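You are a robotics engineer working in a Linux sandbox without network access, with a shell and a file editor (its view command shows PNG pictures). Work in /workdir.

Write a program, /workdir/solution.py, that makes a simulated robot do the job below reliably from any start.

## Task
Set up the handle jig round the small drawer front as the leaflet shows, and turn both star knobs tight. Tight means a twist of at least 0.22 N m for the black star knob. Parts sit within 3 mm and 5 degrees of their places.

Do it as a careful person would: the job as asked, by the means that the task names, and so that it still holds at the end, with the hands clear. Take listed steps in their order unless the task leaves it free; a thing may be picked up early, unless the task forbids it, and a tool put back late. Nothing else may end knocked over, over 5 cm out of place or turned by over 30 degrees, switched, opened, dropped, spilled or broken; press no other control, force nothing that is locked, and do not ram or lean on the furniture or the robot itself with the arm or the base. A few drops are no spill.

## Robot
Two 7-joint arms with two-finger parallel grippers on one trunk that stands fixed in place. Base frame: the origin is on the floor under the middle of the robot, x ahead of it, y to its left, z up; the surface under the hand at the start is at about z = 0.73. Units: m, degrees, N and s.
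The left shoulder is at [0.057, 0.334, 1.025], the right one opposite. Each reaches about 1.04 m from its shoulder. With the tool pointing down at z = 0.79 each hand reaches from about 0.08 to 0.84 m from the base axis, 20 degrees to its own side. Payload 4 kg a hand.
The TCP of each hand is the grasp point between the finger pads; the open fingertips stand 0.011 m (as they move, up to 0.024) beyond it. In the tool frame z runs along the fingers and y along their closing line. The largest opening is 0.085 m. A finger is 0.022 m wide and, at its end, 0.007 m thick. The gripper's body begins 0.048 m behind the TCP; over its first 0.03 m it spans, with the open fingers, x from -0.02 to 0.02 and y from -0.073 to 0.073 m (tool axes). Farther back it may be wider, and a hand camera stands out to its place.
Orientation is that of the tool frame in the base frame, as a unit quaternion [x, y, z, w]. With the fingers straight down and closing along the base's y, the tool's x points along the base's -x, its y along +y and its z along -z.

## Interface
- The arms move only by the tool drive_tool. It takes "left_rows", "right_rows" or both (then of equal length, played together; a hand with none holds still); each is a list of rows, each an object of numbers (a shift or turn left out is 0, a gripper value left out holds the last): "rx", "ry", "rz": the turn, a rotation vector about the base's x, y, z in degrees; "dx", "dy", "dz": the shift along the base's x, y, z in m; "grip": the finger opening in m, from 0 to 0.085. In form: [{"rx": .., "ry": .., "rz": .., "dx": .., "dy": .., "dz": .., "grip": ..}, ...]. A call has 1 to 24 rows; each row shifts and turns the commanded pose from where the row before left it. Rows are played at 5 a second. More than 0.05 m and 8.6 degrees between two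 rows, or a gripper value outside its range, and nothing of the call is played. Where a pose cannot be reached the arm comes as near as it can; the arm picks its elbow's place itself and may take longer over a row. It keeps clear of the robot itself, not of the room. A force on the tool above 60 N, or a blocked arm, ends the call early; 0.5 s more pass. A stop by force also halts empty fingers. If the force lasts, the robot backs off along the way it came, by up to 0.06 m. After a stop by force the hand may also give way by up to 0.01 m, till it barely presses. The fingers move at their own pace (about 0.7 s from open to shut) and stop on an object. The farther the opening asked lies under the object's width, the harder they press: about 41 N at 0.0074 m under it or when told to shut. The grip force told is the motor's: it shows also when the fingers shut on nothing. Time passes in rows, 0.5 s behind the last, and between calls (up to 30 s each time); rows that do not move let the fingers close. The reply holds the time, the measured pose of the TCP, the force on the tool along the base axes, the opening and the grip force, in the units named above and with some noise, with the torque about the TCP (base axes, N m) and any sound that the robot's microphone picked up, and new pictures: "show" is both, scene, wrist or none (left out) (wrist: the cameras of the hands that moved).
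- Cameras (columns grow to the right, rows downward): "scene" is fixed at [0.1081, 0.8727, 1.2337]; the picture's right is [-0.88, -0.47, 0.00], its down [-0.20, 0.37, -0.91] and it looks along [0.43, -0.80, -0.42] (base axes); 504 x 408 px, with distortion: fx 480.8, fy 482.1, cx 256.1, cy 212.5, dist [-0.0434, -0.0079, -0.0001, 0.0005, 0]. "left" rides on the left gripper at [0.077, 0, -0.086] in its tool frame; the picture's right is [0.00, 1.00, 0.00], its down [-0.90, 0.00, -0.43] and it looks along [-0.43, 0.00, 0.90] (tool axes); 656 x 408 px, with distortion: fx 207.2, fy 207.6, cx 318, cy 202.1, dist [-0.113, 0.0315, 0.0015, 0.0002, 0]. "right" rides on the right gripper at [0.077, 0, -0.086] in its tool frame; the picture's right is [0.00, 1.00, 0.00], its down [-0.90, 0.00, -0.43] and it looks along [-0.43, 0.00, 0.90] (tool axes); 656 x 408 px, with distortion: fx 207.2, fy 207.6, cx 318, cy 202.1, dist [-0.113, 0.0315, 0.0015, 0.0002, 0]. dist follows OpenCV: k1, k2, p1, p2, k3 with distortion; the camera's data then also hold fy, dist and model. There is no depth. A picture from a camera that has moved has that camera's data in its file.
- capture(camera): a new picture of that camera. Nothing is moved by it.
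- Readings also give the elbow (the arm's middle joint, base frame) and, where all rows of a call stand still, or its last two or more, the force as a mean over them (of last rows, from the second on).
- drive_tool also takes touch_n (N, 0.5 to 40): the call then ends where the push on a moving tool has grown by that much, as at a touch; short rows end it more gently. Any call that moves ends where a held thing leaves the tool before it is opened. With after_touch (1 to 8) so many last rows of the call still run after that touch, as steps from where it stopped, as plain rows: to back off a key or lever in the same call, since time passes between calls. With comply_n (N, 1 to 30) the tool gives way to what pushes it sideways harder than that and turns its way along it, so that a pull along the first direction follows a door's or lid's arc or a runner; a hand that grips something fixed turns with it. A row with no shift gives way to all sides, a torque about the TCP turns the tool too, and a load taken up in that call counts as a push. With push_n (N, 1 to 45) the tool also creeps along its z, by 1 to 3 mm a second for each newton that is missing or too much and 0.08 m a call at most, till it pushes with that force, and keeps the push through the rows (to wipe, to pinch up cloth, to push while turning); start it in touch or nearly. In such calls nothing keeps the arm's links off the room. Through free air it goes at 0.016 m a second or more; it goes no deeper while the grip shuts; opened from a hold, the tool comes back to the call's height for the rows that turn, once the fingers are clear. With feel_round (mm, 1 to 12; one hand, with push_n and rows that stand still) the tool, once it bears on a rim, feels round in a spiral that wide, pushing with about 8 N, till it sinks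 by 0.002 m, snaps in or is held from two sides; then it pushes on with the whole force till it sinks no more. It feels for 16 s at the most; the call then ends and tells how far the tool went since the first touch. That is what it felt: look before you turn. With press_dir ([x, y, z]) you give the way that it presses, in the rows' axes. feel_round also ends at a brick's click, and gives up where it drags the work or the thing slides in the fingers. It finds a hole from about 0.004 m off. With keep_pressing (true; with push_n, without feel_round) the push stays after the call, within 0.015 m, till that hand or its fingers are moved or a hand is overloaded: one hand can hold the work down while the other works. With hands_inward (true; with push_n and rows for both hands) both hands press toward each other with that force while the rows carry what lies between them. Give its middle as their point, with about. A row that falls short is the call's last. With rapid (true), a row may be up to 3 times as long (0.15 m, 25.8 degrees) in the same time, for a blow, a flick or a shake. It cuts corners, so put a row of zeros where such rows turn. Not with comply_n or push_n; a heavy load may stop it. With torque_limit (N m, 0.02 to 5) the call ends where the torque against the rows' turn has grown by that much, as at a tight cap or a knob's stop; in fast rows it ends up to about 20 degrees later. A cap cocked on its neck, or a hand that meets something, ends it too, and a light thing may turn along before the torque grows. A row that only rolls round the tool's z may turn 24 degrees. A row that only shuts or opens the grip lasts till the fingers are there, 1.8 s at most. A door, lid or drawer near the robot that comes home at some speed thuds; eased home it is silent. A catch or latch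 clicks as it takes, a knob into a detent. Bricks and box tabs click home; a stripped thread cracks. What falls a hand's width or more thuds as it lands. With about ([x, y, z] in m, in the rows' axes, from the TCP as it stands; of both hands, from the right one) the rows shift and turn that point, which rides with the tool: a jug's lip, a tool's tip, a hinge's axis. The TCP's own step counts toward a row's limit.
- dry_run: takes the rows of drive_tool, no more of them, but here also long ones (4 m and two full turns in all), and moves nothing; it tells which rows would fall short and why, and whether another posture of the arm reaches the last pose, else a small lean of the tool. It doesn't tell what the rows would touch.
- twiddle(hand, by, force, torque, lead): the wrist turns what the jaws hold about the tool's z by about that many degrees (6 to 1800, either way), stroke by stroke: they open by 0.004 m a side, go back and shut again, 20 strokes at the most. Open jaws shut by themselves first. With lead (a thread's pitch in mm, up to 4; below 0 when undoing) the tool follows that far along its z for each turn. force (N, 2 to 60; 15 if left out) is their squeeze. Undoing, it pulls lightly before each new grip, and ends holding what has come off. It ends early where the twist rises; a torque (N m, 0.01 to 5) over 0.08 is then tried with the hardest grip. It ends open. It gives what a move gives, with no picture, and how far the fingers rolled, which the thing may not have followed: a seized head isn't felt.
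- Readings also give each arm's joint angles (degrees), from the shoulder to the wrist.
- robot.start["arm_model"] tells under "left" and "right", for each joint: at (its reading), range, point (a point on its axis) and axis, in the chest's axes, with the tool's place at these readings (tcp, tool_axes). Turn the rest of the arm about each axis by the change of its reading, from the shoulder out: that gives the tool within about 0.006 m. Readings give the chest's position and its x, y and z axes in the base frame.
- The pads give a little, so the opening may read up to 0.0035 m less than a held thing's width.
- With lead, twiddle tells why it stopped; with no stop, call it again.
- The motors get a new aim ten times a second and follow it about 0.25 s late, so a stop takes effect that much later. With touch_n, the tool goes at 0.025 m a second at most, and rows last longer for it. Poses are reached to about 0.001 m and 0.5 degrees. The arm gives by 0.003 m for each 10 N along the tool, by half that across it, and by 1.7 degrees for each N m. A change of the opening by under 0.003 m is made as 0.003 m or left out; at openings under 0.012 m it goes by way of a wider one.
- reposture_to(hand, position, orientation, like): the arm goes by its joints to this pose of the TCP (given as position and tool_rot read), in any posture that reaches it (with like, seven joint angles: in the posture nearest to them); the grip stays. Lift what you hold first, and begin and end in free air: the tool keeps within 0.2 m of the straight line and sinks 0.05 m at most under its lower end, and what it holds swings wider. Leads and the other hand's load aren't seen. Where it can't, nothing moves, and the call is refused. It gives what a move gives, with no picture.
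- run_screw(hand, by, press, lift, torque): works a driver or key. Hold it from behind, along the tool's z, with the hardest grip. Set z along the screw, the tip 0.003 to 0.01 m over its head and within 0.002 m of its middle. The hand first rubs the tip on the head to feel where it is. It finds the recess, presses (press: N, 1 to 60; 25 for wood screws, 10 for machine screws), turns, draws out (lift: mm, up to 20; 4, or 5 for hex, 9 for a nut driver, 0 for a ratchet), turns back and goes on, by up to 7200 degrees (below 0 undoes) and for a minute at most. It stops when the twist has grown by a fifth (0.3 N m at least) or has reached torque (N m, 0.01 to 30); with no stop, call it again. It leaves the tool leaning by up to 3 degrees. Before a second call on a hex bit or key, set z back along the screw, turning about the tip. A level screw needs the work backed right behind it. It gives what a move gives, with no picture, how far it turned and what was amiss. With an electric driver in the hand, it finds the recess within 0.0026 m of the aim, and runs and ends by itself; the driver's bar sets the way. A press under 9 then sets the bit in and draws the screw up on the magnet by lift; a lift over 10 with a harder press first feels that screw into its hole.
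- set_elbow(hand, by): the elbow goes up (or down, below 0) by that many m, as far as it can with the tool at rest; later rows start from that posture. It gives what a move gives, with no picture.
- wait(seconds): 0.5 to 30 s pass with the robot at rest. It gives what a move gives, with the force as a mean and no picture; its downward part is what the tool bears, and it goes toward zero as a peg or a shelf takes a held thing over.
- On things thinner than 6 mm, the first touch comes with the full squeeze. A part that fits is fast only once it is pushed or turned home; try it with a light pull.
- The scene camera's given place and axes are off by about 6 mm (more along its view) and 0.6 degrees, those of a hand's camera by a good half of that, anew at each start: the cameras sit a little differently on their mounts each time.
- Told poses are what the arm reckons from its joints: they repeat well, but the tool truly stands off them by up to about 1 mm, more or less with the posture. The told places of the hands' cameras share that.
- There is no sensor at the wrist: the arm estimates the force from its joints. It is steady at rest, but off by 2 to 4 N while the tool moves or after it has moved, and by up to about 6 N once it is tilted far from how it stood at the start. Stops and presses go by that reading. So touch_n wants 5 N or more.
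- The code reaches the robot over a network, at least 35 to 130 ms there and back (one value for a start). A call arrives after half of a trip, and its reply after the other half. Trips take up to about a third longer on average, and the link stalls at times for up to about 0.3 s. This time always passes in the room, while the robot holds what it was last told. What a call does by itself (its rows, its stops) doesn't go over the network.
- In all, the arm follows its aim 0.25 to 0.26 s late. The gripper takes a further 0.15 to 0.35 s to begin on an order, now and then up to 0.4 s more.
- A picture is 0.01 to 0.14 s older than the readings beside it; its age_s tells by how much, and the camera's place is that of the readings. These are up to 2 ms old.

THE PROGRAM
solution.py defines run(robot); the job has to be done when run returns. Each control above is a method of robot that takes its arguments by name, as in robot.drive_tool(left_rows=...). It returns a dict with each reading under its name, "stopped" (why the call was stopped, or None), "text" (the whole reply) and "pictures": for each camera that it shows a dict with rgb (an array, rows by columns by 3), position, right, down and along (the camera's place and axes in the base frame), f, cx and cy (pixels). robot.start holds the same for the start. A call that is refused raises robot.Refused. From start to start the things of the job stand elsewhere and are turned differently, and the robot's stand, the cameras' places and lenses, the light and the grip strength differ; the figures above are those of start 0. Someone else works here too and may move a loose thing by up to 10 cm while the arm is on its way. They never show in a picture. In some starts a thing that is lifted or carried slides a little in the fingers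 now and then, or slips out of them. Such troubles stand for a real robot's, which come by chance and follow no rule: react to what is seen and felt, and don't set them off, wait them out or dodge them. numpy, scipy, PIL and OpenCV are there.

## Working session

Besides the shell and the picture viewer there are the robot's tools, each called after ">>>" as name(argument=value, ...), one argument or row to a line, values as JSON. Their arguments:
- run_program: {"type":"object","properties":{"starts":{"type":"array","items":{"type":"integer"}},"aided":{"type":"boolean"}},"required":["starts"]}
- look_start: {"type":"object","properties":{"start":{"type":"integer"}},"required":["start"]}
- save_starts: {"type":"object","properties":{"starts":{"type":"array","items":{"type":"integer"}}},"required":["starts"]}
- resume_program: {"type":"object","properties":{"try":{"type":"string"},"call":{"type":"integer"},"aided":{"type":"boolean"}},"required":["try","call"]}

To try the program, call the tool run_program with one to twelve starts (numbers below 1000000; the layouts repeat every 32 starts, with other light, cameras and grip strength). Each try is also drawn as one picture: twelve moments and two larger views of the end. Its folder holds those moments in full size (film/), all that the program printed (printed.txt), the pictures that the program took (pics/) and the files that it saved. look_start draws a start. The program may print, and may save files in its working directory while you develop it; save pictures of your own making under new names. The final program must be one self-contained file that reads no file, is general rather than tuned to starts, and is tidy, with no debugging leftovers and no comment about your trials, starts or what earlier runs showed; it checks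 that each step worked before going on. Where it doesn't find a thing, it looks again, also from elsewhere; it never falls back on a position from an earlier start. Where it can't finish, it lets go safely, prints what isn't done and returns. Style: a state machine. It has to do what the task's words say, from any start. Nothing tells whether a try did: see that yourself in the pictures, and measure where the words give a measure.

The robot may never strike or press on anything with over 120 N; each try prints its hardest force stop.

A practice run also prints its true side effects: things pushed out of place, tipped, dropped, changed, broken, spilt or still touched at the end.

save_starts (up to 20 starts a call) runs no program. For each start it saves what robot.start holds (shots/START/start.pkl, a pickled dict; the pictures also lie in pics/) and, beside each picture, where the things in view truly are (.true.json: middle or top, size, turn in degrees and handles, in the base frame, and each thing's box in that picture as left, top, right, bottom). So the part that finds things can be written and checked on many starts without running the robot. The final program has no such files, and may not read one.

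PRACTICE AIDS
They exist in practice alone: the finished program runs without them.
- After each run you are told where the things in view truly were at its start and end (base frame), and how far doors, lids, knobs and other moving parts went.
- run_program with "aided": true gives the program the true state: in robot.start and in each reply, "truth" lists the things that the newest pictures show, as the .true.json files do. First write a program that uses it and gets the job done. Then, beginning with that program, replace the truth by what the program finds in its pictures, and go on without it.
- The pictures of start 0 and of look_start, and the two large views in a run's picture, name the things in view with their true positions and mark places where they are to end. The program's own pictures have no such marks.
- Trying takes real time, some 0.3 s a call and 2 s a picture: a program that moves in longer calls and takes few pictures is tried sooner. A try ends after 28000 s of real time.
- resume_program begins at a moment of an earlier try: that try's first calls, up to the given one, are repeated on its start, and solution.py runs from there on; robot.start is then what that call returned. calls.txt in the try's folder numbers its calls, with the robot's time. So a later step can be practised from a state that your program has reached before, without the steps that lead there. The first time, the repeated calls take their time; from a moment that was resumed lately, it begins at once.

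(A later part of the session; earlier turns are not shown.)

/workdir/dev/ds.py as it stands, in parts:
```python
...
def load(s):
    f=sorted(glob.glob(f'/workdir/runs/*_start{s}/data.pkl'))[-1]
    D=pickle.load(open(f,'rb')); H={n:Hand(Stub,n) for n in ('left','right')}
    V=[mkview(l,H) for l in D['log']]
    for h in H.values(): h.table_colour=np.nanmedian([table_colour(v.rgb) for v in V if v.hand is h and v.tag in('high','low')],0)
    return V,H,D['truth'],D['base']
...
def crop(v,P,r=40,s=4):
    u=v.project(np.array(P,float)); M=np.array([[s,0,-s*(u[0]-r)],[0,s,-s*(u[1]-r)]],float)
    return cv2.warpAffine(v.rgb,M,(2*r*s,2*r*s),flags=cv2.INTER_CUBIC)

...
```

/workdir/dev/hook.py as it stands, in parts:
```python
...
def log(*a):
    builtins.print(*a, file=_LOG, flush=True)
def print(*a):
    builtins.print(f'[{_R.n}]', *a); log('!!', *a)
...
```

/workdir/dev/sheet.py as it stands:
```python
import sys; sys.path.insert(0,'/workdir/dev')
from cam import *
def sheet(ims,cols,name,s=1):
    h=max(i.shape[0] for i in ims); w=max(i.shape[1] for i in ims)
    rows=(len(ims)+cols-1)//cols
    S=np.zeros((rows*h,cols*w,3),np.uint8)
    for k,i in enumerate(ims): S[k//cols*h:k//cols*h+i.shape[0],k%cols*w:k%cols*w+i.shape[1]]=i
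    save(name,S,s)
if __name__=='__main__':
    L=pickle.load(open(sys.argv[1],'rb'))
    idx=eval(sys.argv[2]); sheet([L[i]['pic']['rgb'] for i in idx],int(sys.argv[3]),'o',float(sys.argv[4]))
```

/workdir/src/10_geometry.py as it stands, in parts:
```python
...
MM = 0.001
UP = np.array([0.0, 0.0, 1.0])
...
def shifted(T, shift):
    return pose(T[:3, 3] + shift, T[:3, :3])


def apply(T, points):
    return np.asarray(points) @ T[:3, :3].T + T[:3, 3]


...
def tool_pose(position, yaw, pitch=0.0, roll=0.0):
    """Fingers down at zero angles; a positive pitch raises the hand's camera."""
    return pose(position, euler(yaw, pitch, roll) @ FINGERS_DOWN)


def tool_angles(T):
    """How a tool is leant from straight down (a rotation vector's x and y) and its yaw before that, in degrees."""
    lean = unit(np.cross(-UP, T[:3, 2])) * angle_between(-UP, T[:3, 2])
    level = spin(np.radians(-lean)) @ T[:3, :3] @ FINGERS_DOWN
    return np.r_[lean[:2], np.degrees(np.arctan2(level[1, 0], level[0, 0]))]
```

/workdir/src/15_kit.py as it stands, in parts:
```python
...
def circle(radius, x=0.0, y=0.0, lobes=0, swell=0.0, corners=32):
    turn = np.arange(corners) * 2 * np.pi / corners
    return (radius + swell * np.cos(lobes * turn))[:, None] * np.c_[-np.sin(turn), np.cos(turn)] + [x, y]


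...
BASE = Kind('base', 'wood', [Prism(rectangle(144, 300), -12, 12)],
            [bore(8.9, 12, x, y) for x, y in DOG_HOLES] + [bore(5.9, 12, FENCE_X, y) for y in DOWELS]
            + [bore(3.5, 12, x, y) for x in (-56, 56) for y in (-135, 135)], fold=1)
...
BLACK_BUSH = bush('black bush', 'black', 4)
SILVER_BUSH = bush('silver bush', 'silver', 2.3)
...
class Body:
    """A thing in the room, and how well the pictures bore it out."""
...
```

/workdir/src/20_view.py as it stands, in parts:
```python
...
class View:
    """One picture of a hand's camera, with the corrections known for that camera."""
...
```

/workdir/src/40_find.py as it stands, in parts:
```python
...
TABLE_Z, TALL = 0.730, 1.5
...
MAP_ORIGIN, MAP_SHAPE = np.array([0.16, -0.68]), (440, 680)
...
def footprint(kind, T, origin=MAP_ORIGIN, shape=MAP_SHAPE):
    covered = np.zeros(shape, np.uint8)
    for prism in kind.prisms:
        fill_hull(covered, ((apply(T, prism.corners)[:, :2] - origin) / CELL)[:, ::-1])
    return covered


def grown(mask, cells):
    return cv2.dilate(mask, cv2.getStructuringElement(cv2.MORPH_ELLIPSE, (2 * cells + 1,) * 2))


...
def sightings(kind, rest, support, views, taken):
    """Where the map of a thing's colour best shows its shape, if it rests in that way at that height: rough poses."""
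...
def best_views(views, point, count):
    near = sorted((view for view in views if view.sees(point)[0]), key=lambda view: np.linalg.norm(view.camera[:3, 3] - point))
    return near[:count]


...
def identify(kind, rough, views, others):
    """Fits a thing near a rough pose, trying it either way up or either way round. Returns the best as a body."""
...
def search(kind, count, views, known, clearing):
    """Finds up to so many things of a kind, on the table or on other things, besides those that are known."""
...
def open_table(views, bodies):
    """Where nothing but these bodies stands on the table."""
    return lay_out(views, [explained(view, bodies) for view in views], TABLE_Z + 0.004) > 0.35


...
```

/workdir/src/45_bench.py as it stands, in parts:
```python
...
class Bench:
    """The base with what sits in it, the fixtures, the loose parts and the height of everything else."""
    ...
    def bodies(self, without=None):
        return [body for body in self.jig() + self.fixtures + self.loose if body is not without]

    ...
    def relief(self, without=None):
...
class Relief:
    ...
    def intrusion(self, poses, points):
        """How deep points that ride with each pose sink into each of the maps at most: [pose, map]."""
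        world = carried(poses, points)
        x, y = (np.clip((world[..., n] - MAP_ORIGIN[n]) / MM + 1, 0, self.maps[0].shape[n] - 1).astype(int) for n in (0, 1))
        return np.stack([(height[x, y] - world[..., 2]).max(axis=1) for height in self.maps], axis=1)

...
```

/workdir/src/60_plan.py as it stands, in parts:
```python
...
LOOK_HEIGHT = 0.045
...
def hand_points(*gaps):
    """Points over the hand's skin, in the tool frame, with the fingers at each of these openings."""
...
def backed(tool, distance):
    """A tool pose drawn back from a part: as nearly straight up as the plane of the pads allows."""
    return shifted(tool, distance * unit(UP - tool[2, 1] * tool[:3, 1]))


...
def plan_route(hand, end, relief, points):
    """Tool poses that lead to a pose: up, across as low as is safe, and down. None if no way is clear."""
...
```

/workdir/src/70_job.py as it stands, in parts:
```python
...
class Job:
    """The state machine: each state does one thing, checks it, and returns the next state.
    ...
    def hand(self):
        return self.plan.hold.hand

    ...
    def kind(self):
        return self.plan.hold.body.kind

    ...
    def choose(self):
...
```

```bash
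cd /workdir && cat dev/seg.sh; for p in "5 278 285" "6 314 321" "6 499 505" "8 201 207" "9 218 224"; do set -- $p; echo "#### start $1"; dev/seg.sh 017_start$1 $2 $3 230; done
```

```text
#!/bin/bash
# seg.sh RUN FROM TO [width]
awk -v a=$2 -v b=$3 '/^  [0-9]+ t/{n=$1} n>=a && n<=b' /workdir/runs/$1/log.txt | sed -e 's/stopped in row \([0-9]*\) ([a-z]* hand): the force on the tool changed.*/TOUCH r\1/' -e "s/{'show': 'wrist'}/LOOK/" -e 's/ E\[[^]]*\]//' -e 's/  */ /g' | cut -c1-${4:-200}
#### start 5
 278 t509 r 3 {'touch_n': 7.0} [587.7 180.4 781.7] [ 15.1 0.4 -89.5] F[-1.6 -2.1 4.8] g32.1 
== release @278 331s
 279 t510 r 2 [587.5 180.4 781.7] [ 15.1 0.4 -89.5] F[-0.4 -0.2 0.8] g38.9 
 280 t512 r 4 [587.5 180.1 823.5] [ 14.6 0.2 -89.4] F[ 0. -0.8 -0.9] g38.9 
 281 t513 r 1 LOOK [587.6 180.2 823.1] [ 14.6 0.2 -89.5] F[ 0. -0.8 -1.1] g38.9 
 > plan_route 3 z848
 282 t514 r 2 [537.5 180. 847. ] [ 14.7 -0.2 -89.4] F[-0.2 -0.9 -0.9] g85.3 
 283 t515 r 1 LOOK [537.5 180. 846.8] [ 14.7 -0.2 -89.4] F[-0.2 -0.8 -0.9] g85.3 
 > measure spacer block 0.63 off [-0.6 0.6 -0.7] [ 0.2 -0.1 -0.3]
== choose @283 335s
 plan left guide bar cost 2.65 pick [723.9 60.2 763.9] [-0.1 -4. 90. ] open 40/56 goal [587.2 60.8 779.3] [-179.9 -0.1 0.1] slot True drop 0.0
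== approach @283 335s
 > plan_route 3 z1020
 284 t519 r 15 [ 379.8 -360. 1019.6] [ -0. -0.3 -90.2] F[ 0.1 0.5 -0.3] g85.3 
 > plan_route NONE
!! The way to the guide bar is not clear.
 plan left guide bar cost 2.65 pick [723.9 60.2 763.9] [-0.1 -4. 90. ] open 40/56 goal [587.2 60.8 779.3] [-179.9 -0.1 0.1] slot True drop 0.0
== survey @284 337s
 285 t520 l 4 [ 339.2 400.2 1019. ] [ -0. -0.3 114.8] F[ 0.8 -0.4 -1.7] g85.3 
#### start 6
 314 t558 r 24 {'touch_n': 7.0} [ 589.7 -164.2 784.6] [ -0.1 0.2 -90.1] F[ 0.7 0.9 -1.2] g32.1 
 315 t559 r 3 {'touch_n': 7.0} [ 589.7 -164.3 782.5] [ 0.1 0.1 -90.1] F[-1.5 0.3 4. ] g32.1 
== release @315 316s
 316 t560 r 2 [ 589.6 -164.3 782.6] [ -0.1 0.1 -90.2] F[ 0.3 1.3 -1.3] g38.9 
 317 t562 r 4 [ 589.8 -164.2 824.7] [ -0. -0.2 -90.2] F[ 1.5 1.8 -1.4] g38.9 
 318 t562 r 1 LOOK [ 589.8 -164.2 824.7] [ -0. -0.2 -90.2] F[ 1.2 1.7 -1.3] g38.9 
 > plan_route 3 z850
 319 t564 r 2 [ 639.4 -164.3 849.1] [ 0.1 -0.1 -90.2] F[-0.5 0.3 -0.7] g84.8 
 320 t565 r 1 LOOK [ 639.4 -164.2 849.2] [ 0.1 -0.1 -90.2] F[-0.5 0.3 -0.9] g84.8 
 > measure spacer block 0.63 off [-0.2 0.8 -0.1] [-0.3 0.6 -0. ]
== choose @320 320s
 plan right guide bar cost 0.84 pick [724.8 -42.1 764.2] [ 7.5 -0. -90. ] open 40/56 goal [590.1 -40.4 779. ] [180. -0. -0.1] slot True drop 0.0
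== approach @320 320s
 > plan_route NONE
!! The way to the guide bar is not clear.
 plan right guide bar cost 0.84 pick [724.8 -42.1 764.2] [ 7.5 -0. -90. ] open 40/56 goal [590.1 -40.4 779. ] [180. -0. -0.1] slot True drop 0.0
== survey @320 320s
 > plan_route 3 z1020
 321 t568 r 10 [ 378.9 -360.6 1018.9] [ 0.1 -0.2 -90.1] F[0.9 1.1 0.1] g84.8 
#### start 6
 499 t874 l 12 {'touch_n': 7.0} [590.2 85.4 808.7] [ 0.5 0.2 17.4] F[-2.8 -1.1 8.7] g24.0 
== release @499 498s
 500 t876 l 2 [590.1 85.5 808.7] [ 0.4 0.3 17.4] F[-1.1 -1.9 1.8] g30.8 
 501 t877 l 4 [590.2 85.6 849.8] [ 0.4 0.3 17.4] F[-0.1 -1.2 -0.4] g30.8 
 502 t878 l 1 LOOK [590.3 85.5 849.5] [ 0.4 0.3 17.4] F[ 0. -1.3 -0.2] g30.8 
 > plan_route 3 z874
 503 t879 l 2 [605. 37.6 873.9] [ 0.3 0.2 17.5] F[-1.2 -1. 0.1] g85.3 
 504 t880 l 1 LOOK [605. 37.7 874.1] [ 0.3 0.1 17.5] F[-1. -1.1 0.1] g85.3 
 > measure washer 0.80 off [ 0.1 0.6 -0.1] [ 0.3 -1.1 -0.1]
== choose @504 501s
 plan left washer cost 1.37 pick [732.6 193.1 787.5] [ 5.9 -4.6 51.8] open 24/40 goal [ 589.6 -164.8 786.7] [168.9 -0.1 -0.1] slot True drop 4.1
== approach @504 501s
 > plan_route NONE
!! The way to the washer is not clear.
 plan left washer cost 1.37 pick [732.6 193.1 787.5] [ 5.9 -4.6 51.8] open 24/40 goal [ 589.6 -164.8 786.7] [168.9 -0.1 -0.1] slot True drop 4.1
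== survey @504 502s
 > plan_route 3 z1020
 505 t883 l 11 [ 379.1 360.2 1019.6] [-0.2 -0.5 90.2] F[-1. -1.9 -0.4] g85.3 
#### start 8
 201 t344 r 3 {'touch_n': 7.0} [ 590.5 -163.3 783. ] [ -0.3 -0.2 -90.6] F[1.8 1.2 0.8] g32.0 TOUCH r3
== release @201 217s
 202 t346 r 2 [ 590.5 -163.3 783. ] [ -0.3 -0.2 -90.6] F[1.7 1.4 0.8] g39.2 
 203 t347 r 4 [ 590.6 -162.9 828.1] [ -0.3 -0.2 -90.6] F[ 0.2 1.3 -0.6] g39.2 
 204 t348 r 1 LOOK [ 590.6 -162.9 827.6] [ -0.3 0. -90.6] F[ 0.2 1.2 -0.4] g39.2 
 > plan_route 3 z853
 205 t349 r 2 [ 640. -163.8 852.4] [ -0.2 -0.2 -90.5] F[0.2 1. 0.9] g85.2 
 206 t350 r 1 LOOK [ 639.9 -163.8 852.5] [ -0.2 -0.2 -90.5] F[0.3 1.1 1. ] g85.2 
 > measure spacer block 0.66 off [ 0.3 0.2 -1.1] [-1.2 -0.5 0. ]
== choose @206 221s
 plan right spacer block cost 1.37 pick [ 829.5 -318.3 757.7] [ -1.3 -14.9 175.1] open 32/48 goal [590.5 85. 763.1] [-90. 0. 0.] slot True drop 0.0
== approach @206 221s
 > plan_route NONE
!! The way to the spacer block is not clear.
 plan right spacer block cost 1.37 pick [ 829.5 -318.3 757.7] [ -1.3 -14.9 175.1] open 32/48 goal [590.5 85. 763.1] [-90. 0. 0.] slot True drop 0.0
== survey @206 221s
 > plan_route 3 z1020
 207 t353 r 10 [ 379.9 -359.2 1019.2] [ 0.1 0.1 -90. ] F[0.3 1.8 0.9] g85.2 
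#### start 9
 218 t381 r 3 {'touch_n': 7.0} [590.4 85.3 781.8] [ -0.2 -0. -89.6] F[-1. -2.2 6.1] g31.9 
== release @218 227s
 219 t383 r 2 [590.2 85.3 781.8] [ -0.2 0.1 -89.6] F[ 0.3 -0.9 0.6] g39.7 
 220 t384 r 4 [589.9 84.8 823.4] [ -0.2 -0. -89.6] F[ 0. 0.1 -0.6] g39.7 
 221 t385 r 1 LOOK [590.2 84.5 822.6] [ -0.2 0.1 -89.6] F[ 0.1 -0.1 -0.5] g39.7 
 > plan_route 3 z848
 222 t387 r 2 [540.3 83.6 846.4] [ -0.2 0.1 -89.6] F[-0.3 0.2 -0.7] g85.3 
 223 t387 r 1 LOOK [540.3 83.7 846.2] [ -0.2 0.1 -89.6] F[-0.3 0.1 -0.8] g85.3 
 > measure spacer block 0.62 off [ 0.6 0.5 -0.5] [ 0.3 -0.3 0.8]
== choose @223 231s
 plan right guide bar cost 2.51 pick [725.2 -22.4 765.6] [ 7.8 -3.4 -85.9] open 40/56 goal [590.3 -40.7 779.1] [180. 0. 0.] slot True drop 0.0
== approach @223 231s
 > plan_route NONE
!! The way to the guide bar is not clear.
 plan right guide bar cost 2.51 pick [725.2 -22.4 765.6] [ 7.8 -3.4 -85.9] open 40/56 goal [590.3 -40.7 779.1] [180. 0. 0.] slot True drop 0.0
== survey @223 232s
 > plan_route 3 z1020
 224 t392 r 13 [ 380.4 -360.3 1019.2] [ 0. -0.2 -90. ] F[0.3 0.5 0.1] g85.3 
```

```bash
cd /workdir && cat dev/ds.py; cat dev/gm2.py; ls runs/017_start5 runs/017_start5/pics | head -20
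```

```text
import sys,glob,pickle,os,time
sys.path.insert(0,'/workdir/dev')
for f in sorted(glob.glob('/workdir/src/[0-9]*.py')): exec(compile(open(f).read(),f,'exec'))
from cam import save
from sheet import sheet
np.set_printoptions(precision=4,suppress=True,linewidth=200)
class Stub:
    start={'left_position':[0,0,0],'left_tool_rot':[0,1,0,0],'right_position':[0,0,0],'right_tool_rot':[0,1,0,0],'left_finger_gap':.085,'right_finger_gap':.085}
def mkview(l,H):
    p=dict(l['pic']); p['rgb']=cv2.imdecode(p['rgb'],1)
    v=View(p,H[l['hand']],l['tool'],l['gap']); v.tag=l['tag']; v.truth=l['truth']; return v
def load(s):
    f=sorted(glob.glob(f'/workdir/runs/*_start{s}/data.pkl'))[-1]
    D=pickle.load(open(f,'rb')); H={n:Hand(Stub,n) for n in ('left','right')}
    V=[mkview(l,H) for l in D['log']]
    for h in H.values(): h.table_colour=np.nanmedian([table_colour(v.rgb) for v in V if v.hand is h and v.tag in('high','low')],0)
    return V,H,D['truth'],D['base']
STARTS=sorted({int(f.split('start')[1].split('/')[0]) for f in glob.glob('/workdir/runs/*/data.pkl')})
def crop(v,P,r=40,s=4):
    u=v.project(np.array(P,float)); M=np.array([[s,0,-s*(u[0]-r)],[0,s,-s*(u[1]-r)]],float)
    return cv2.warpAffine(v.rgb,M,(2*r*s,2*r*s),flags=cv2.INTER_CUBIC)

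def overlay(v,bodies,s=1,others=(),found=True):
    im=cv2.resize(v.rgb,None,fx=s,fy=s,interpolation=cv2.INTER_CUBIC)
    for k,T in bodies:
        t=Trace(k,T,v,2,others)
        for u,o,w,m in zip(v.project(t.points),t.outline,t.weight,t.miss):
            cv2.circle(im,tuple(np.round((u+.5)*s-.5).astype(int)),1,((0,255,0) if o else (0,255,255)) if w>.25 and abs(m)<1 else (255,0,255),-1)
    return im
def ocrop(v,bodies,r=40,s=4,others=()):
    im=overlay(v,bodies,s,others); u=v.project(bodies[0][1][:3,3]); M=np.array([[1,0,-s*(u[0]-r)],[0,1,-s*(u[1]-r)]],float).round()
    return cv2.warpAffine(im,M,(int(2*r*s),int(2*r*s)))
PAL=dict(table=(0,90,0),brass=(255,255,0),silver=(255,255,255),black=(0,0,255),brown=(140,60,0),wood=(0,200,200),red=(255,0,0))
def matim(v):
    S=np.stack([v.material[k] for k in PAL],-1); return (np.array(list(PAL.values()))[S.argmax(-1)]*(S.max(-1)/255.*(.3+.7*(v.clear>0)))[...,None]).astype(np.uint8)
KINDS={'brass dog':DOG,'silver drill bush':SILVER_BUSH,'black drill bush':BLACK_BUSH,'small drawer front':FRONT,'dowelled fence':FENCE,'red guide bar':BAR,'spacer block':SPACER,'thick washer':WASHER,'black star knob':KNOB}
def loadc(s):
    V,H,T,B=load(s); M=pickle.load(open('/workdir/dev/mounts.pkl','rb'))
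    for h in H.values(): h.mount,h.base=M[s,h.name]; h.calibrated=True
    return V,H,T,B
ALL={k.name:k for k in (BASE,RACK,STAND,BAR,FRONT,FENCE,KNOB,SPACER,DOG,WASHER,SILVER_BUSH,BLACK_BUSH)}
def loadbench(s):
    g,bs=pickle.load(open(f'/workdir/dev/bench{s}.pkl','rb')); bs=[Body(ALL[n],settled(ALL[n],T)) for n,T in bs]
    b=Bench(bs[0]); b.ground=g; b.fixtures=[x for x in bs[1:] if x.kind in(RACK,STAND)]; b.loose=[x for x in bs[1:] if x.kind not in(RACK,STAND)]; return b
exec(open('/workdir/dev/ds.py').read())
ims=[]
for s in eval(sys.argv[1]):
    b=loadbench(s); R=b.relief().maps[0]
    g=np.clip((R-TABLE_Z)/0.12,0,1); im=cv2.applyColorMap((g*255).astype(np.uint8),cv2.COLORMAP_TURBO)[...,::-1].copy(); im[R>1.4]=255
    im=cv2.resize(im,None,fx=.47,fy=.47,interpolation=cv2.INTER_AREA)[::-1,::-1].copy(); cv2.putText(im,str(s),(5,400),0,.7,(255,0,0),2); ims.append(im)
sheet(ims,2,'o')
runs/017_start5:
calls.txt
dev.pkl
film
film.png
log.txt
pics
printed.txt
solution.py

runs/017_start5/pics:
000_left.json
000_left.png
000_right.json
000_right.png
000_scene.json
000_scene.png
005_left.json
005_left.png
007_left.json
```

```bash
cd /workdir && cat > dev/rr.py <<'EOF'
exec(open('/workdir/dev/ds.py').read())
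import zlib
_KINDS = {k.name: k for k in list(globals().values()) if isinstance(k, Kind)}
def fmt(T):
    return f'{np.round(T[:3, 3] * 1e3,1)} {np.round(Rotation.from_matrix(T[:3, :3]).as_euler("ZYX", degrees=True),1)}'
def loadrun(run, call):
    D=pickle.load(open(f'/workdir/runs/{run}/dev.pkl','rb')); k=[k for k in D['states'] if k[0]<=call][-1]
    d=pickle.loads(zlib.decompress(D['states'][k])); J=Job(Stub); J.D=D; J.run_name=run
    for h, x in zip(J.hands, d['hands']): h.mount, h.calibrated, h.table_colour = x
    if 'base' in d:
        b = J.bench = Bench(Body(BASE, d['base'])); b.ground = d['ground']
        for s, x in zip(b.slots, d['seen']): s.seen = x
        b.fixtures = [Body(_KINDS[n], T) for n, T in d['fixtures']]; b.loose = [Body(_KINDS[n], T, sc) for n, T, sc in d['loose']]
    return J
def views(J,a,b):
    out=[]
    for p in J.D['pics']:
        if a<=p['n']<=b:
            n0=J.D.get('n0',0)
            pic=dict(p['pic']); pic['rgb']=cv2.imread(f'/workdir/runs/{J.run_name}/pics/{p["n"]-n0:03d}_{p["hand"]}.png')[...,::-1]
            v=View(pic,J.hands[p['hand']=='right'],p['tool'],p['gap']); v.n=p['n']; v.truth=p['truth']; out.append(v)
    return out
def heightim(R):
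    g=np.clip((R-TABLE_Z)/0.12,0,1); im=cv2.applyColorMap((g*255).astype(np.uint8),cv2.COLORMAP_TURBO)[...,::-1].copy(); im[R>1.4]=255
    return im
EOF
cat > dev/t4.py <<'EOF'
exec(open('/workdir/dev/rr.py').read())
ims=[]
for run,call,h,start,pick,op in [('017_start5',283,0,tool_pose([.38,.36,1.02],90),None,.056),('017_start6',320,1,tool_pose([.6394,-.1642,.8492],-90),None,0),('017_start6',504,0,tool_pose([.605,.0377,.874],17.5),0,0),('017_start8',206,1,tool_pose([.64,-.1638,.8525],-90.5),0,0)]:
    J=loadrun(run,call); hand=J.hands[h]; hand.aim=start
    for x in J.hands: x.reply=dict(x.reply); 
    T=start; hand.reply[hand.name+'_position']=T[:3,3]; hand.reply[hand.name+'_tool_rot']=Rotation.from_matrix(T[:3,:3]).as_quat()
    J.choose(); p=J.plan; end=backed(p.hold.pick,LOOK_HEIGHT); R=J.bench.relief()
    pts=hand_points(0.085,round(p.hold.opening,3))
    print(run,p.hold.hand.name,end[:3,3],tool_angles(end))
    for nm,P in (('both',pts),('open',hand_points(round(p.hold.opening,3)))):
        print(nm,'end',R.intrusion(np.array([end,shifted(end,.05*UP)]),P).round(3).tolist(),'start',R.intrusion(np.array([start]),P).round(3))
    print(plan_route(hand,end,R,pts) is not None, plan_route(hand,end,R,hand_points(round(p.hold.opening,3))) is not None)
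    im=heightim(R.maps[0])
    for T,c in ((start,(0,255,0)),(end,(255,0,255))):
        for q in apply(T,pts): cv2.circle(im,tuple(((q[:2]-MAP_ORIGIN)/MM)[::-1].astype(int)),1,c,-1)
    ims.append(cv2.resize(im[100:820,100:1260],None,fx=.55,fy=.55,interpolation=cv2.INTER_AREA)[::-1,::-1].copy())
sheet(ims,2,'o')
EOF
python dev/t4.py
```

```text
017_start5 left [0.7208 0.0602 0.8088] [-0.056  -4.003  89.9831]
both end [[0.651, 0.653, 0.653, 0.661], [0.601, 0.603, 0.603, 0.611]] start [[-0.27  -0.27  -0.27  -0.262]]
open end [[-0.057, -0.057, -0.039, 0.661], [-0.107, -0.107, -0.089, 0.611]] start [[-0.27 -0.27 -0.27 -0.27]]
False True
017_start6 right [ 0.7248 -0.0421  0.8092] [  7.5     -0.0049 -90.0375]
both end [[0.655, 0.657, 0.658, 0.661], [0.605, 0.607, 0.608, 0.611]] start [[-0.042 -0.042 -0.039 -0.033]]
open end [[-0.058, -0.058, -0.058, 0.65], [-0.108, -0.108, -0.108, 0.6]] start [[-0.057 -0.057 -0.039 -0.033]]
False True
017_start6 left [0.7326 0.1931 0.8325] [ 5.894  -4.6374 51.8146]
both end [[0.634, 0.636, 0.638, 0.642], [0.584, 0.586, 0.588, 0.592]] start [[-0.066 -0.066 -0.054 -0.054]]
open end [[-0.055, -0.055, -0.055, 0.619], [-0.105, -0.105, -0.105, 0.569]] start [[-0.067 -0.067 -0.054 -0.054]]
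False True
017_start8 right [ 0.8295 -0.3183  0.8027] [ -1.281  -14.9454 175.1015]
both end [[0.658, 0.658, 0.666, 0.671], [0.608, 0.608, 0.616, 0.621]] start [[-0.045 -0.045 -0.045 -0.039]]
open end [[-0.05, -0.05, -0.05, 0.625], [-0.1, -0.1, -0.1, 0.575]] start [[-0.062 -0.06  -0.06  -0.039]]
False True
```

View /workdir/v/o.png

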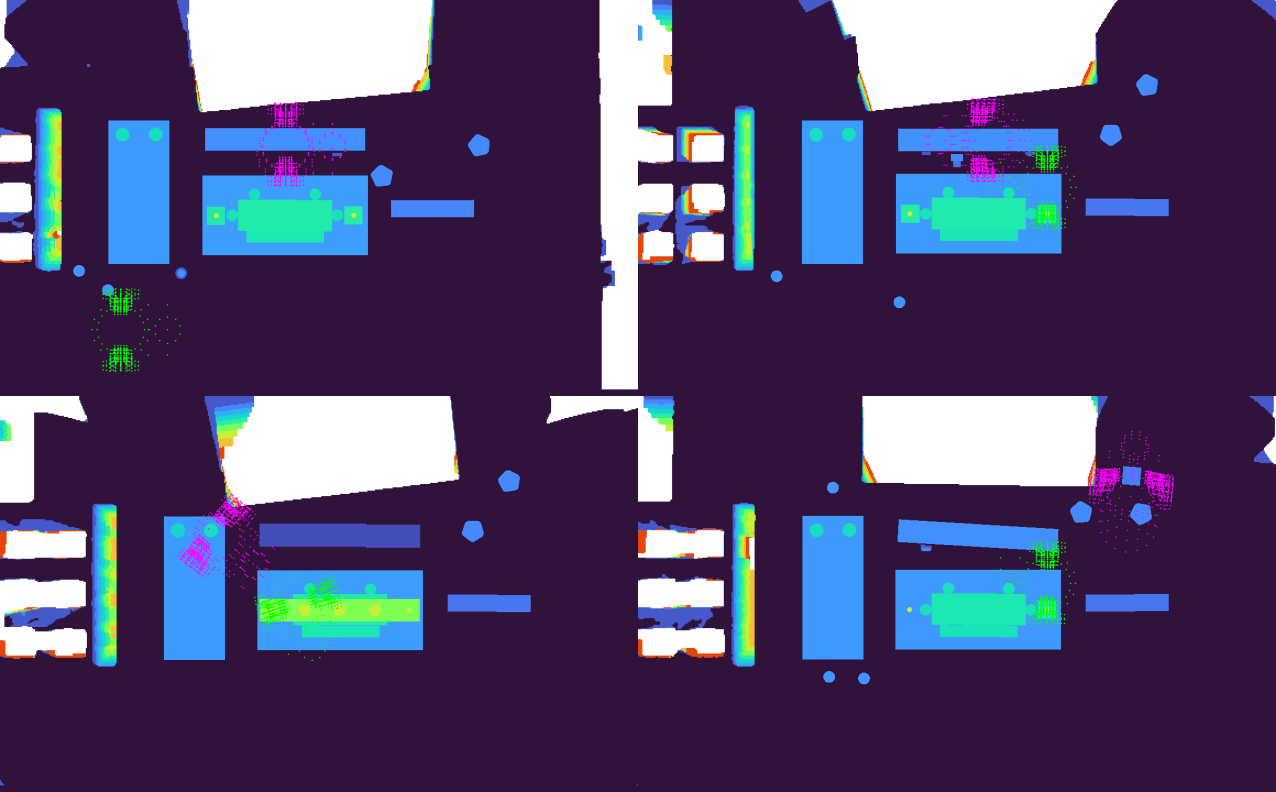

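```bash
cd /workdir && dev/seg.sh 017_start5 137 205 170 | grep -v "plan_route\|^ [0-9]* t.* [lr] 1 LOOK" | grep "==\|plan\|>\|!!" | head -70
```

```text
 > measure brass dog 0.68 off [ 0.3 0.2 -0.8] [-0.7 -0.6 -2.6]
== choose @139 191s
 plan left brass dog cost 0.33 pick [670.5 429.4 758.9] [-0.5 0. 85.5] open 20/36 goal [410. 49. 739.8] [40. 83. -0.] slot False drop 0.0
== approach @139 192s
 > refresh True 0.59 [669.5 419. 739.7] [86.1 83. -0.3]
 plan left brass dog cost 0.23 pick [670.2 429.6 758.8] [-0.5 0. 86.4] open 20/36 goal [410. 49. 739.8] [40. 83. -0.] slot False drop 0.0
== grasp @141 194s
 > fit_held brass dog 0.59 moved [-0.4 -0.7 0.5] [ 0. -0. 0.1] at [669. 418.2 770.6] [87.5 83. 1.2]
== carry @146 198s
== set_down @147 200s
 > fit_held brass dog 0.60 moved [-0.3 0. -0.3] [-0. 0. -0.3] at [410.1 50. 749.8] [39.3 83.3 -0.7]
!! The brass dog has been moved to where there is more room.
== choose @154 206s
 plan left brass dog cost 0.07 pick [419.8 57.4 756.2] [-0.3 0.4 39.9] open 20/36 goal [430. -48. 739.8] [40. 83. -0.] slot False drop 0.0
== approach @154 207s
 > refresh True 0.69 [411.7 50.3 737. ] [39.3 83. -1.2]
 plan left brass dog cost 0.07 pick [419.7 57.2 756.1] [-0.3 0.4 40.5] open 20/36 goal [430. -48. 739.8] [40. 83. -0.] slot False drop 0.0
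== grasp @156 209s
 > fit_held brass dog 0.62 moved [-0.9 -0.4 1.6] [-0. 0. 0.] at [410.6 50.2 768.7] [40.4 82.8 -0.2]
== carry @161 212s
== set_down @162 213s
 > fit_held brass dog 0.59 moved [0.1 0.4 0.5] [-0. 0. -0.1] at [430. -47.3 749.6] [39.9 82.8 -0.2]
!! The brass dog has been moved to where there is more room.
== choose @169 219s
 plan left brass dog cost 0.05 pick [439.2 -40.7 756.2] [-0.3 0.4 39. ] open 20/36 goal [365. 29. 739.8] [40. 83. -0.] slot False drop 0.0
== approach @169 219s
 > refresh True 0.67 [431. -47.5 737. ] [41.3 83. 1. ]
 plan left brass dog cost 0.06 pick [439.1 -40.7 756.1] [-0.3 0.4 40.2] open 20/36 goal [365. 28. 739.8] [40. 83. -0.] slot False drop 0.0
== grasp @171 221s
 > fit_held brass dog 0.59 moved [-1.1 -0.5 1.6] [ 0. -0. 0.1] at [429.9 -47.6 768.6] [41.3 82.8 0.9]
== carry @176 225s
== set_down @177 225s
 > fit_held brass dog 0.62 moved [0. 0.1 0.5] [-0. 0. -0.1] at [365. 27.9 750.1] [39.9 83.3 0.2]
!! The brass dog has been moved to where there is more room.
== choose @184 231s
 plan right brass dog cost 1.94 pick [354.2 19.5 758.3] [ 4.6 -5.3 -139.3] open 15/31 goal [488.7 19.5 854.1] [-60. -45. 0.] slot False drop 0.0
 plan left brass dog cost 1.94 pick [478.2 37.8 875.3] [-39. -22.5 30. ] open 20/34 goal [590.1 156.4 753.3] [-78.5 0. -0.1] slot True drop 0.0
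== approach @184 232s
 > refresh True 0.71 [361.9 27.7 739.7] [38.3 83. -1.5]
 plan right brass dog cost 1.77 pick [351.1 18.6 758.2] [ 4.5 -5.4 -140.2] open 15/31 goal [488.7 19.5 854.1] [-60. -45. 0.] slot False drop 0.0
 plan left brass dog cost 1.77 pick [478.2 37.8 875.3] [-39. -22.5 30. ] open 20/34 goal [590.1 156.4 753.3] [-78.5 0. -0.1] slot True drop 0.0
== grasp @187 235s
 > fit_held brass dog 0.72 moved [-0.2 1.2 0.2] [ 0.1 -0.1 -0.3] at [361.5 28.9 769.8] [-140.5 -82.7 0.2]
== carry @192 239s
== hand_over @194 243s
 > fit_held brass dog 0.74 moved [0.8 1.4 0.4] [0.3 0.1 0. ] at [488.6 20.8 853.5] [-59.6 -44.7 -0.1]
 > fit_held brass dog 0.52 moved [-1.4 0.5 1.2] [-0. -0.1 0.1] at [489.3 19.8 854.8] [ 30.5 0.1 -45. ]
== carry @205 257s
```

```bash
cd /workdir && echo S3; dev/seg.sh 017_start3 90 96 190;  dev/seg.sh 017_start3 321 329 190; echo S7; dev/seg.sh 017_start7 213 219 190;  dev/seg.sh 017_start7 472 478 190; grep -n "silver bush" runs/017_start7/log.txt | cut -c1-120 | head -20
```

```text
S3
 90 t170 l 7 [449.2 185.6 821. ] [-0.1 0.1 69.7] F[ 1.5 1.9 -0.3] g35.9 
 91 t172 l 1 LOOK [449.4 184.5 819.7] [-0.1 0.1 69.7] F[ 0.8 1. -0.8] g35.9 
 > refresh True 0.64 [449.6 186. 746.8] [14.6 -0. 0. ]
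 plan left brass dog cost 0.08 pick [449.6 186. 775.2] [ 0. -0. 72.2] open 20/36 goal [590.1 155.5 753.1] [76.9 0.1 0. ] slot True drop 0.0
== grasp @91 115s
 > plan_route 3 z820
 92 t173 l 1 [449.3 185.3 819.5] [-0.2 0. 72.2] F[-0.5 0.2 1. ] g35.9 
 93 t176 l 12 {'touch_n': 7.0} [449.8 185.6 775.4] [-0.2 0. 72. ] F[-1.1 0.9 0.1] g35.9 
 94 t177 l 2 [449.8 185.6 775.5] [-0.2 0. 72.2] F[-1.1 0.8 0.1] g0.0 
 95 t178 l 2 [449.8 185.6 775.6] [-0.2 0. 72.2] F[-1. 0.9 0.2] g35.9 
 96 t180 l 2 [449.7 185.9 821.2] [-0.1 -0.1 72. ] F[-0.3 -1.8 -0.8] g35.9 
!! The fingers did not close on the brass dog.
== survey @96 117s
 > plan_route 3 z1020
 321 t566 l 13 [719.1 77.3 808.8] [ -7.3 -1.8 102.7] F[ 2. -0.7 1.5] g56.2 
 322 t567 l 1 LOOK [719.2 77. 807.5] [ -7.4 -1.7 102.7] F[ 0.1 -1.3 1.7] g56.2 
 > refresh True 0.81 [719.2 74.7 746.2] [12.8 -0. -0. ]
 plan left guide bar cost 0.21 pick [718.7 76.9 764.2] [ -7.3 -1.7 102.8] open 40/56 goal [588.7 59.7 779.3] [ 0.2 0. -0. ] slot True drop 0.0
== grasp @322 329s
 > plan_route 3 z809
 323 t568 l 1 [718.1 76.7 808.3] [ -7.4 -1.7 102.7] F[-1.1 -0.7 0.7] g56.2 
 324 t571 l 12 {'touch_n': 7.0} [718. 76.8 763.4] [ -7.4 -1.7 102.7] F[-0.8 -1.3 0.3] g56.2 
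 325 t573 l 2 [718.1 76.8 763.4] [ -7.4 -1.7 102.7] F[0.1 0. 0. ] g40.2 
 326 t575 l 4 [718.1 76.4 793.6] [ -7.4 -1.9 102.7] F[-1.5 0.6 -1.4] g29.6 stopped in row 4 (left hand): the held thing left the tool; the commanded pose is now the measured one stopped in r
== recover @326 332s
 327 t577 l wait {'seconds': 1.5} [718.5 76.7 793.6] [ -7.4 -1.9 102.7] F[-0.5 0.2 -1.1] g0.0 
 328 t579 l 2 [717.6 76.4 793.8] [ -7.4 -1.9 102.7] F[-0.5 -0.7 -0.3] g52.3 
 329 t580 l 4 [718.2 77. 839.3] [ -7.4 -1.9 102.7] F[-1. 0.2 -1.7] g52.3 
!! The guide bar was not held as it should be.
== survey @329 333s
 > plan_route 3 z1020
S7
 213 t382 r 2 [ 340.1 -252.7 757.3] [ -4.8 5.8 -139.7] F[-0.8 -1. 0.4] g31.8 
 214 t384 r 4 [ 339.8 -252.7 787.3] [ -4.8 5.8 -139.7] F[-0.2 -1.8 -1. ] g31.8 
 215 t384 r 1 LOOK [ 339.6 -252.9 787.2] [ -4.8 5.8 -139.7] F[-0.1 -1.8 -1. ] g31.8 
 > fit_held spacer block 0.74 moved [-0.2 0.7 -1. ] [ 0. -0.1 -0.3] at [ 337.6 -253.7 768.4] [-140. 0.1 -0. ]
== carry @215 233s
 > plan_route 3 z835
 216 t386 r 15 [ 410.5 -155.5 800.9] [ -5.8 4.2 -125.4] F[-0.8 -2. 0.9] g0.0 stopped in row 5 (right hand): the held thing left the tool; the commanded pose is now the measured one stopped i
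== recover @216 233s
 217 t388 r wait {'seconds': 1.5} [ 410.5 -155.5 800.8] [ -5.8 4.2 -125.4] F[-0.8 -1.1 0. ] g0.0 
 218 t390 r 2 [ 410.5 -155.5 800.8] [ -5.8 4.2 -125.4] F[-0.9 -1.2 -0.1] g44.1 
 219 t391 r 4 [ 411. -155.2 845.9] [ -5.8 4.2 -125.4] F[ 0. 0.6 -1.3] g44.1 
!! The spacer block was not held as it should be.
== survey @219 235s
 > plan_route 3 z1020
 472 t859 r 2 [489.6 90.9 767.5] [ 0.1 0.2 -3.1] F[-0.4 -0.4 2.5] g20.3 
 473 t860 r 4 [489.5 90.5 798.4] [ 0.2 0.2 -3.1] F[ 0.7 0.5 -0.8] g20.3 
 474 t861 r 1 LOOK [489.6 90.7 797.6] [ 0.1 0.2 -3.1] F[ 0.7 0.6 -0.7] g20.3 
 > fit_held silver bush 0.65 moved [-0.4 0.5 0.2] [-0. -0. 0.] at [489.2 91.2 771.8] [-3.1 0.2 0.1]
== carry @474 502s
 > plan_route 3 z832
 475 t864 r 10 [ 589.2 -104.3 832.4] [ -0.2 -0.3 -21. ] F[-0.8 0.2 1.3] g0.0 stopped in row 10 (right hand): the held thing left the tool; the commanded pose is now the measured one stopped 
== recover @475 504s
 476 t866 r wait {'seconds': 1.5} [ 589.2 -104.1 832.4] [ -0.2 -0.3 -20.9] F[-0.8 0.2 1.3] g0.0 
 477 t868 r 2 [ 589.2 -104.1 832.4] [ -0.2 -0.3 -20.9] F[-0.8 0.2 1.3] g32.9 
 478 t870 r 4 [ 589. -104.7 877.9] [ -0.2 -0.3 -20.9] F[-0.7 0.1 -0.8] g32.9 
!! The silver bush was not held as it should be.
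== survey @478 505s
 > plan_route 3 z1020
114:     silver bush 0.91 [490.4  90.  741.5] [-0. -0. -0.]
115:     silver bush 0.79 [651.2 141.  741.5] [ 0.  0. -0.]
490:     silver bush 0.77 [651.2 141.1 741.5] [ 0. -0. -0.]
562:   plan left silver bush cost 0.11 pick [651.2 141.1 767.6] [-0.  -0.  83.4] open 20/36 goal [589.   24.6 785.3] [-1
570:   plan left silver bush cost 0.08 pick [651.5 141.4 767.5] [-0.   0.  86.8] open 20/36 goal [589.3  24.3 785.5] [79
578:   > fit_held silver bush 0.59 moved [-0.1  0.8 -0.6] [-0.1  0.  -0. ] at [651.1 142.4 770.7] [86.7  0.  -0.1]
584:   > fit_held silver bush 0.64 moved [-0.5  0.6 -0.8] [-0.1  0.   0. ] at [588.8  24.9 806.2] [80.   0.3 -0.1]
597:   > measure silver bush 0.79 off [-1.3  1.3 -0.6] [-0.4 -0.3  0. ]
633:!! No silver bush is to be seen.
727:   > measure silver bush 0.07 off [ 0.6 -0.  -0.5] [-0.1  0.   0. ]
735:     silver bush 0.90 [490.3  90.2 741.5] [-0. -0. -0.]
737:   plan right silver bush cost 0.19 pick [490.3  90.2 767.6] [-0.  -0.  -4.1] open 20/36 goal [ 589.1 -103.6  785.5]
743:   plan right silver bush cost 0.12 pick [489.6  90.9 767.6] [-0.  -0.  -3.3] open 20/36 goal [ 589.3 -103.1  785.4]
751:   > fit_held silver bush 0.65 moved [-0.4  0.5  0.2] [-0. -0.  0.] at [489.2  91.2 771.8] [-3.1  0.2  0.1]
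759:!! The silver bush was not held as it should be.
851:   > measure silver bush 0.07 off [ 0.7 -0.9 -0.6] [ 0.  0. -0.]
859:     silver bush 0.61 [579.4 -83.  795.1] [ 0.1 -0.  -0. ]
861:   plan left silver bush cost 0.03 pick [579.4 -83.  821.2] [-0.  -0.  51.6] open 20/36 goal [ 589.2 -103.6  785.5] 
867:   plan left silver bush cost 0.03 pick [579.6 -82.9 821.1] [-0.   0.  52.8] open 20/36 goal [ 589.3 -103.8  785.6] 
875:   > fit_held silver bush 0.63 moved [-0.   1.9 -0.5] [-0.1  0.   0. ] at [579.5 -80.7 824.1] [-127.4   -0.1   -0.2]
```

```bash
cd /workdir && cat > dev/scan.py <<'EOF'
import sys,re,glob
import numpy as np
for f in sorted(sum([glob.glob(f'/workdir/runs/{a}*/log.txt') for a in sys.argv[1:]],[])):
    n=0; out=[]; state=''
    for l in open(f):
        m=re.match(r'  (\d+) t',l)
        if m: n=int(m[1])
        if l.startswith('=='): state=l.split()[1]
        m=re.search(r'fit_held (.*) ([-\d.]+) moved \[(.*?)\] \[(.*?)\]',l)
        if m:
            d=np.array(m[3].split(),float); r=np.array(m[4].split(),float)
            if np.linalg.norm(d)>2.6 or np.linalg.norm(r)>2.5 or float(m[2])<.45: out.append(f'{n} {state} {m[1]} {m[2]} {d} {r}')
        m=re.search(r'measure (.*) ([-\d.]+) off \[(.*?)\] \[(.*?)\]',l)
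        if m and state=='release':
            d=np.array(m[3].split(),float); r=np.array(m[4].split(),float)
            if np.linalg.norm(d)>2.2 or np.linalg.norm(r[:2])>3 or float(m[2])<.42: out.append(f'{n} measure {m[1]} {m[2]} {d} {r}')
        if 'blocked' in l or 'REFUSED' in l or 'feel_round' in l or 'above 60' in l: out.append(f'{n} {state} '+l.strip()[:150])
    print(f.split('/')[-2], *out, sep='\n   ')
EOF
python dev/scan.py 017 014
```

```text
014_start1
   335 insert 335 t543 l 2 {'push_n': 12, 'feel_round': 5, 'press_dir': [0, 0, -1]} [588.5  -8.1 810. ] [-0.7  0.1 69.2] F[-7.2 -7.4  7.5] g20.0 E[ 362  159 1263]
014_start2
   254 insert 254 t413 l 2 {'push_n': 12, 'feel_round': 5, 'press_dir': [0, 0, -1]} [589.8 -33.2 782. ] [  0.5   0.3 103. ] F[-1.4 -0.8  0. ] g19.9 E[ 372  140 1233
   259 measure brass dog 0.72 [-0.  -2.4  0.2] [-0.9 -0.3  1.7]
   284 measure fence 0.69 [-0.2 -0.9 -2. ] [-0.   0.3 -0.1]
014_start4
   213 grasp drawer front 0.13 [-0.3  0.4 -0.1] [0.  0.  0.3]
   341 insert 341 t552 r 2 {'push_n': 12, 'feel_round': 5, 'press_dir': [0, 0, -1]} [ 589.2 -115.6  781.7] [ -0.2  -0.  -90. ] F[-0.8 -1.5  1. ] g31.9 E[ 382 -252 1
   532 align black bush 0.43 [ 0.1 -0.3  0. ] [-0.  0. -0.]
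017_start3
   461 insert 461 t810 l 2 {'push_n': 12, 'feel_round': 5, 'press_dir': [0, 0, -1]} [589.3 123.1 808.6] [ -0.3  -0.7 132.9] F[-1.4  0.4  1.7] g20.7 E[ 344  200 1306
   478 insert 478 t851 l 2 {'push_n': 12, 'feel_round': 5, 'press_dir': [0, 0, -1]} [592.5  -4.1 809.1] [  0.1   0.2 138.1] F[-3.   2.  10.2] g19.9 E[ 348  131 1259
   495 insert 495 t876 l 2 {'push_n': 12, 'feel_round': 5, 'press_dir': [0, 0, -1]} [589.4 185.3 808.3] [  0.   -0.  150.2] F[ 1.4 -2.   2.3] g22.6 E[ 348  231 1315
   558 align star knob 0.34 [-0.2 -0.5 -0.2] [ 0.3  0.1 -0.5]
017_start5
   118 insert 118 t231 l 2 {'push_n': 12, 'feel_round': 5, 'press_dir': [0, 0, -1]} [631.4 116.7 783.4] [ 1.1 -8.7 13.9] F[ 1.  -0.8 -2.1] g20.0 E[ 370  223 1288] s
   210 insert 210 t392 l 2 {'push_n': 12, 'feel_round': 5, 'press_dir': [0, 0, -1]} [589.4 154.9 782.2] [  0.1  -0.6 -78.6] F[-0.6  0.4  0.8] g19.7 E[ 339  155 1285
017_start6
   229 insert 229 t410 l 2 {'push_n': 12, 'feel_round': 5, 'press_dir': [0, 0, -1]} [625.5 -94.7 780.7] [ 2.5 -9.1 21.4] F[-0.8 -2.8  1.6] g20.0 E[ 367   98 1196] s
017_start7
   119 insert 119 t221 l 2 {'push_n': 12, 'feel_round': 5, 'press_dir': [0, 0, -1]} [627.1  15.8 780.9] [-0.4 -2.3 86. ] F[-1.7  0.8  0.5] g19.6 E[ 370  146 1241] s
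   356 insert 356 t656 l 2 {'push_n': 12, 'feel_round': 5, 'press_dir': [0, 0, -1]} [587.9  25.3 811.3] [-0.8 -1.  80.6] F[-0.1  1.5 -0.9] g20.3 E[ 350  167 1281] s
   579 insert 579 t1047 l 2 {'push_n': 12, 'feel_round': 5, 'press_dir': [0, 0, -1]} [ 590.3 -104.5  810.7] [-0.3 -0.  59.3] F[-4.1  0.5 -0.4] g19.9 E[ 376  112 119
017_start8
017_start9
   151 insert 151 t272 l 2 {'push_n': 12, 'feel_round': 5, 'press_dir': [0, 0, -1]} [ 587.7 -127.4  780.9] [-22.9  -5.9 104.1] F[ 0.2 -1.2  2.2] g20.1 E[ 381  175 1
   413 insert 413 t707 l 2 {'push_n': 12, 'feel_round': 5, 'press_dir': [0, 0, -1]} [590.4 -19.2 796.9] [-15.4   0.   89.9] F[ 0.8 -3.   0.6] g40.0 E[ 386  228 1269
   443 align black bush 0.44 [ 0.3  0.6 -0. ] [-0.1 -0.   0. ]
```

```bash
cd /workdir && grep "== survey" runs/017_start7/log.txt; cat > dev/t5.py <<'EOF'
exec(open('/workdir/dev/rr.py').read())
J=loadrun('017_start7',310); V=views(J,219,308); b=J.bench
print(len(V),[(x.kind.name,round(x.score,2)) for x in b.loose])
known=[x for x in b.bodies() if x.kind not in (SILVER_BUSH,BLACK_BUSH)]
clearing=open_table(V,known); taken=np.zeros(MAP_SHAPE,np.uint8)
for T in islice(sightings(SILVER_BUSH,0,TABLE_Z,V,taken),12):
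    inner=footprint(SILVER_BUSH,T); print(fmt(T),clearing[grown(inner, 7) > grown(inner, 3)].mean().round(2), round(identify(SILVER_BUSH,T,V,known).score,2))
P=[.4903,.09,.7415]
sheet([crop(v,P,30,4) for v in best_views(V,np.array(P),10)],5,'o')
EOF
python dev/t5.py
```

```text
== survey @2 3s
== survey @219 235s
== survey @377 409s
== survey @478 505s[ WARN:0@0.244] global loadsave.cpp:275 findDecoder imread_('/workdir/runs/017_start7/pics/222_left.png'): can't open/read file: check file path/integrity
Traceback (most recent call last):
  File "/workdir/dev/t5.py", line 2, in <module>
    J=loadrun('017_start7',310); V=views(J,219,308); b=J.bench
                                   ~~~~~^^^^^^^^^^^
  File "<string>", line 20, in views
TypeError: 'NoneType' object is not subscriptable
```

```bash
cd /workdir && ls runs/017_start7/pics/*.png | sed 's/.*\///' | tr '\n' ' ' | cut -c1-900; echo; ls runs/017_start7/pics/*.png | wc -l; python - <<'EOF'
import pickle
D=pickle.load(open('/workdir/runs/017_start7/dev.pkl','rb')); print([p['n'] for p in D['pics']][:70]); print(list(D['states']))
EOF
du -sh runs; df -h /workdir | tail -1
```

```text
000_left.png 000_right.png 000_scene.png 005_left.png 007_left.png 010_left.png 012_left.png 015_left.png 017_left.png 020_left.png 022_left.png 024_left.png 028_left.png 031_left.png 033_left.png 037_right.png 039_right.png 042_right.png 044_right.png 047_right.png 049_right.png 052_right.png 054_right.png 057_right.png 060_right.png 062_right.png 065_right.png 070_left.png 073_left.png 075_left.png 078_left.png 081_left.png 085_left.png 088_left.png 093_right.png 095_right.png 098_right.png 100_right.png 102_right.png 106_right.png 109_right.png 112_right.png 116_left.png 122_left.png 124_left.png 130_left.png 132_left.png 134_left.png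 140_left.png 142_left.png 149_left.png 151_left.png 153_left.png 159_left.png 161_left.png 163_left.png 169_left.png 171_left.png 173_left.png 179_left.png 181_left.png 187_left.png 189_left.png 192_right.png 198_right.png 200_right.png 205_right.png 208

246
[4, 6, 8, 10, 12, 14, 16, 18, 20, 23, 25, 27, 30, 32, 34, 36, 38, 40, 42, 44, 46, 48, 50, 52, 56, 58, 60, 62, 65, 68, 70, 74, 76, 78, 80, 82, 85, 88, 90, 93, 98, 100, 105, 107, 109, 114, 116, 122, 124, 126, 131, 133, 135, 140, 142, 144, 149, 151, 156, 158, 161, 166, 168, 173, 175, 177, 182, 184, 189, 191]
[(2, 'survey'), (91, 'choose'), (107, 'choose'), (124, 'choose'), (142, 'choose'), (158, 'choose'), (175, 'choose'), (191, 'choose'), (208, 'choose'), (219, 'survey'), (310, 'choose'), (327, 'choose'), (343, 'choose'), (361, 'choose'), (377, 'choose'), (377, 'survey'), (467, 'choose'), (478, 'survey'), (567, 'choose'), (584, 'choose'), (600, 'choose'), (616, 'choose'), (636, 'choose'), (656, 'choose'), (656, 'tighten'), (665, 'tighten'), (675, 'tighten')]
2.1G	runs
/dev/vda        252G  3.7G   78G   5% /
```

```bash
cd /workdir && python - <<'EOF'
s=open('dev/rr.py').read()
a=s.index('def views'); b=s.index('def heightim')
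s=s[:a]+'''def views(J,a,b):
    out=[]; files=sorted(glob.glob(f'/workdir/runs/{J.run_name}/pics/*t.png'),key=lambda f:int(f.split('/')[-1].split('_')[0]))[-len(J.D['pics']):]
    for p,f in zip(J.D['pics'],files):
        if a<=p['n']<=b:
            assert p['hand'] in f
            pic=dict(p['pic']); pic['rgb']=cv2.imread(f)[...,::-1]
            v=View(pic,J.hands[p['hand']=='right'],p['tool'],p['gap']); v.n=p['n']; v.truth=p['truth']; out.append(v)
    return out
'''+s[b:]
open('dev/rr.py','w').write(s)
EOF
python dev/t5.py
```

```text
38 [('guide bar', np.float64(0.67)), ('star knob', np.float64(0.87)), ('star knob', np.float64(0.81)), ('spacer block', np.float64(0.79)), ('washer', np.float64(0.72)), ('washer', np.float64(0.47)), ('silver bush', np.float64(0.77)), ('black bush', np.float64(0.67))]
[490.   92.  741.5] [0. 0. 0.] 1.0 0.89
[652.  142.  741.5] [0. 0. 0.] 1.0 0.77
[ 170.  -468.   741.5] [0. 0. 0.] 0.13 0.15
[ 592.  -670.   741.5] [0. 0. 0.] 0.0 0.13
[ 664.  -670.   741.5] [0. 0. 0.] 0.0 0.05
[ 530.  -670.   741.5] [0. 0. 0.] 0.05 0.18
[ 170.  -550.   741.5] [0. 0. 0.] 0.0 0.06
[ 646.  -670.   741.5] [0. 0. 0.] 0.0 0.05
[ 628.  -670.   741.5] [0. 0. 0.] 0.0 0.13
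[ 170.  -500.   741.5] [0. 0. 0.] 0.0 0.12
[ 692.  -670.   741.5] [0. 0. 0.] 0.0 0.03
[ 562.  -670.   741.5] [0. 0. 0.] 0.0 0.22
```

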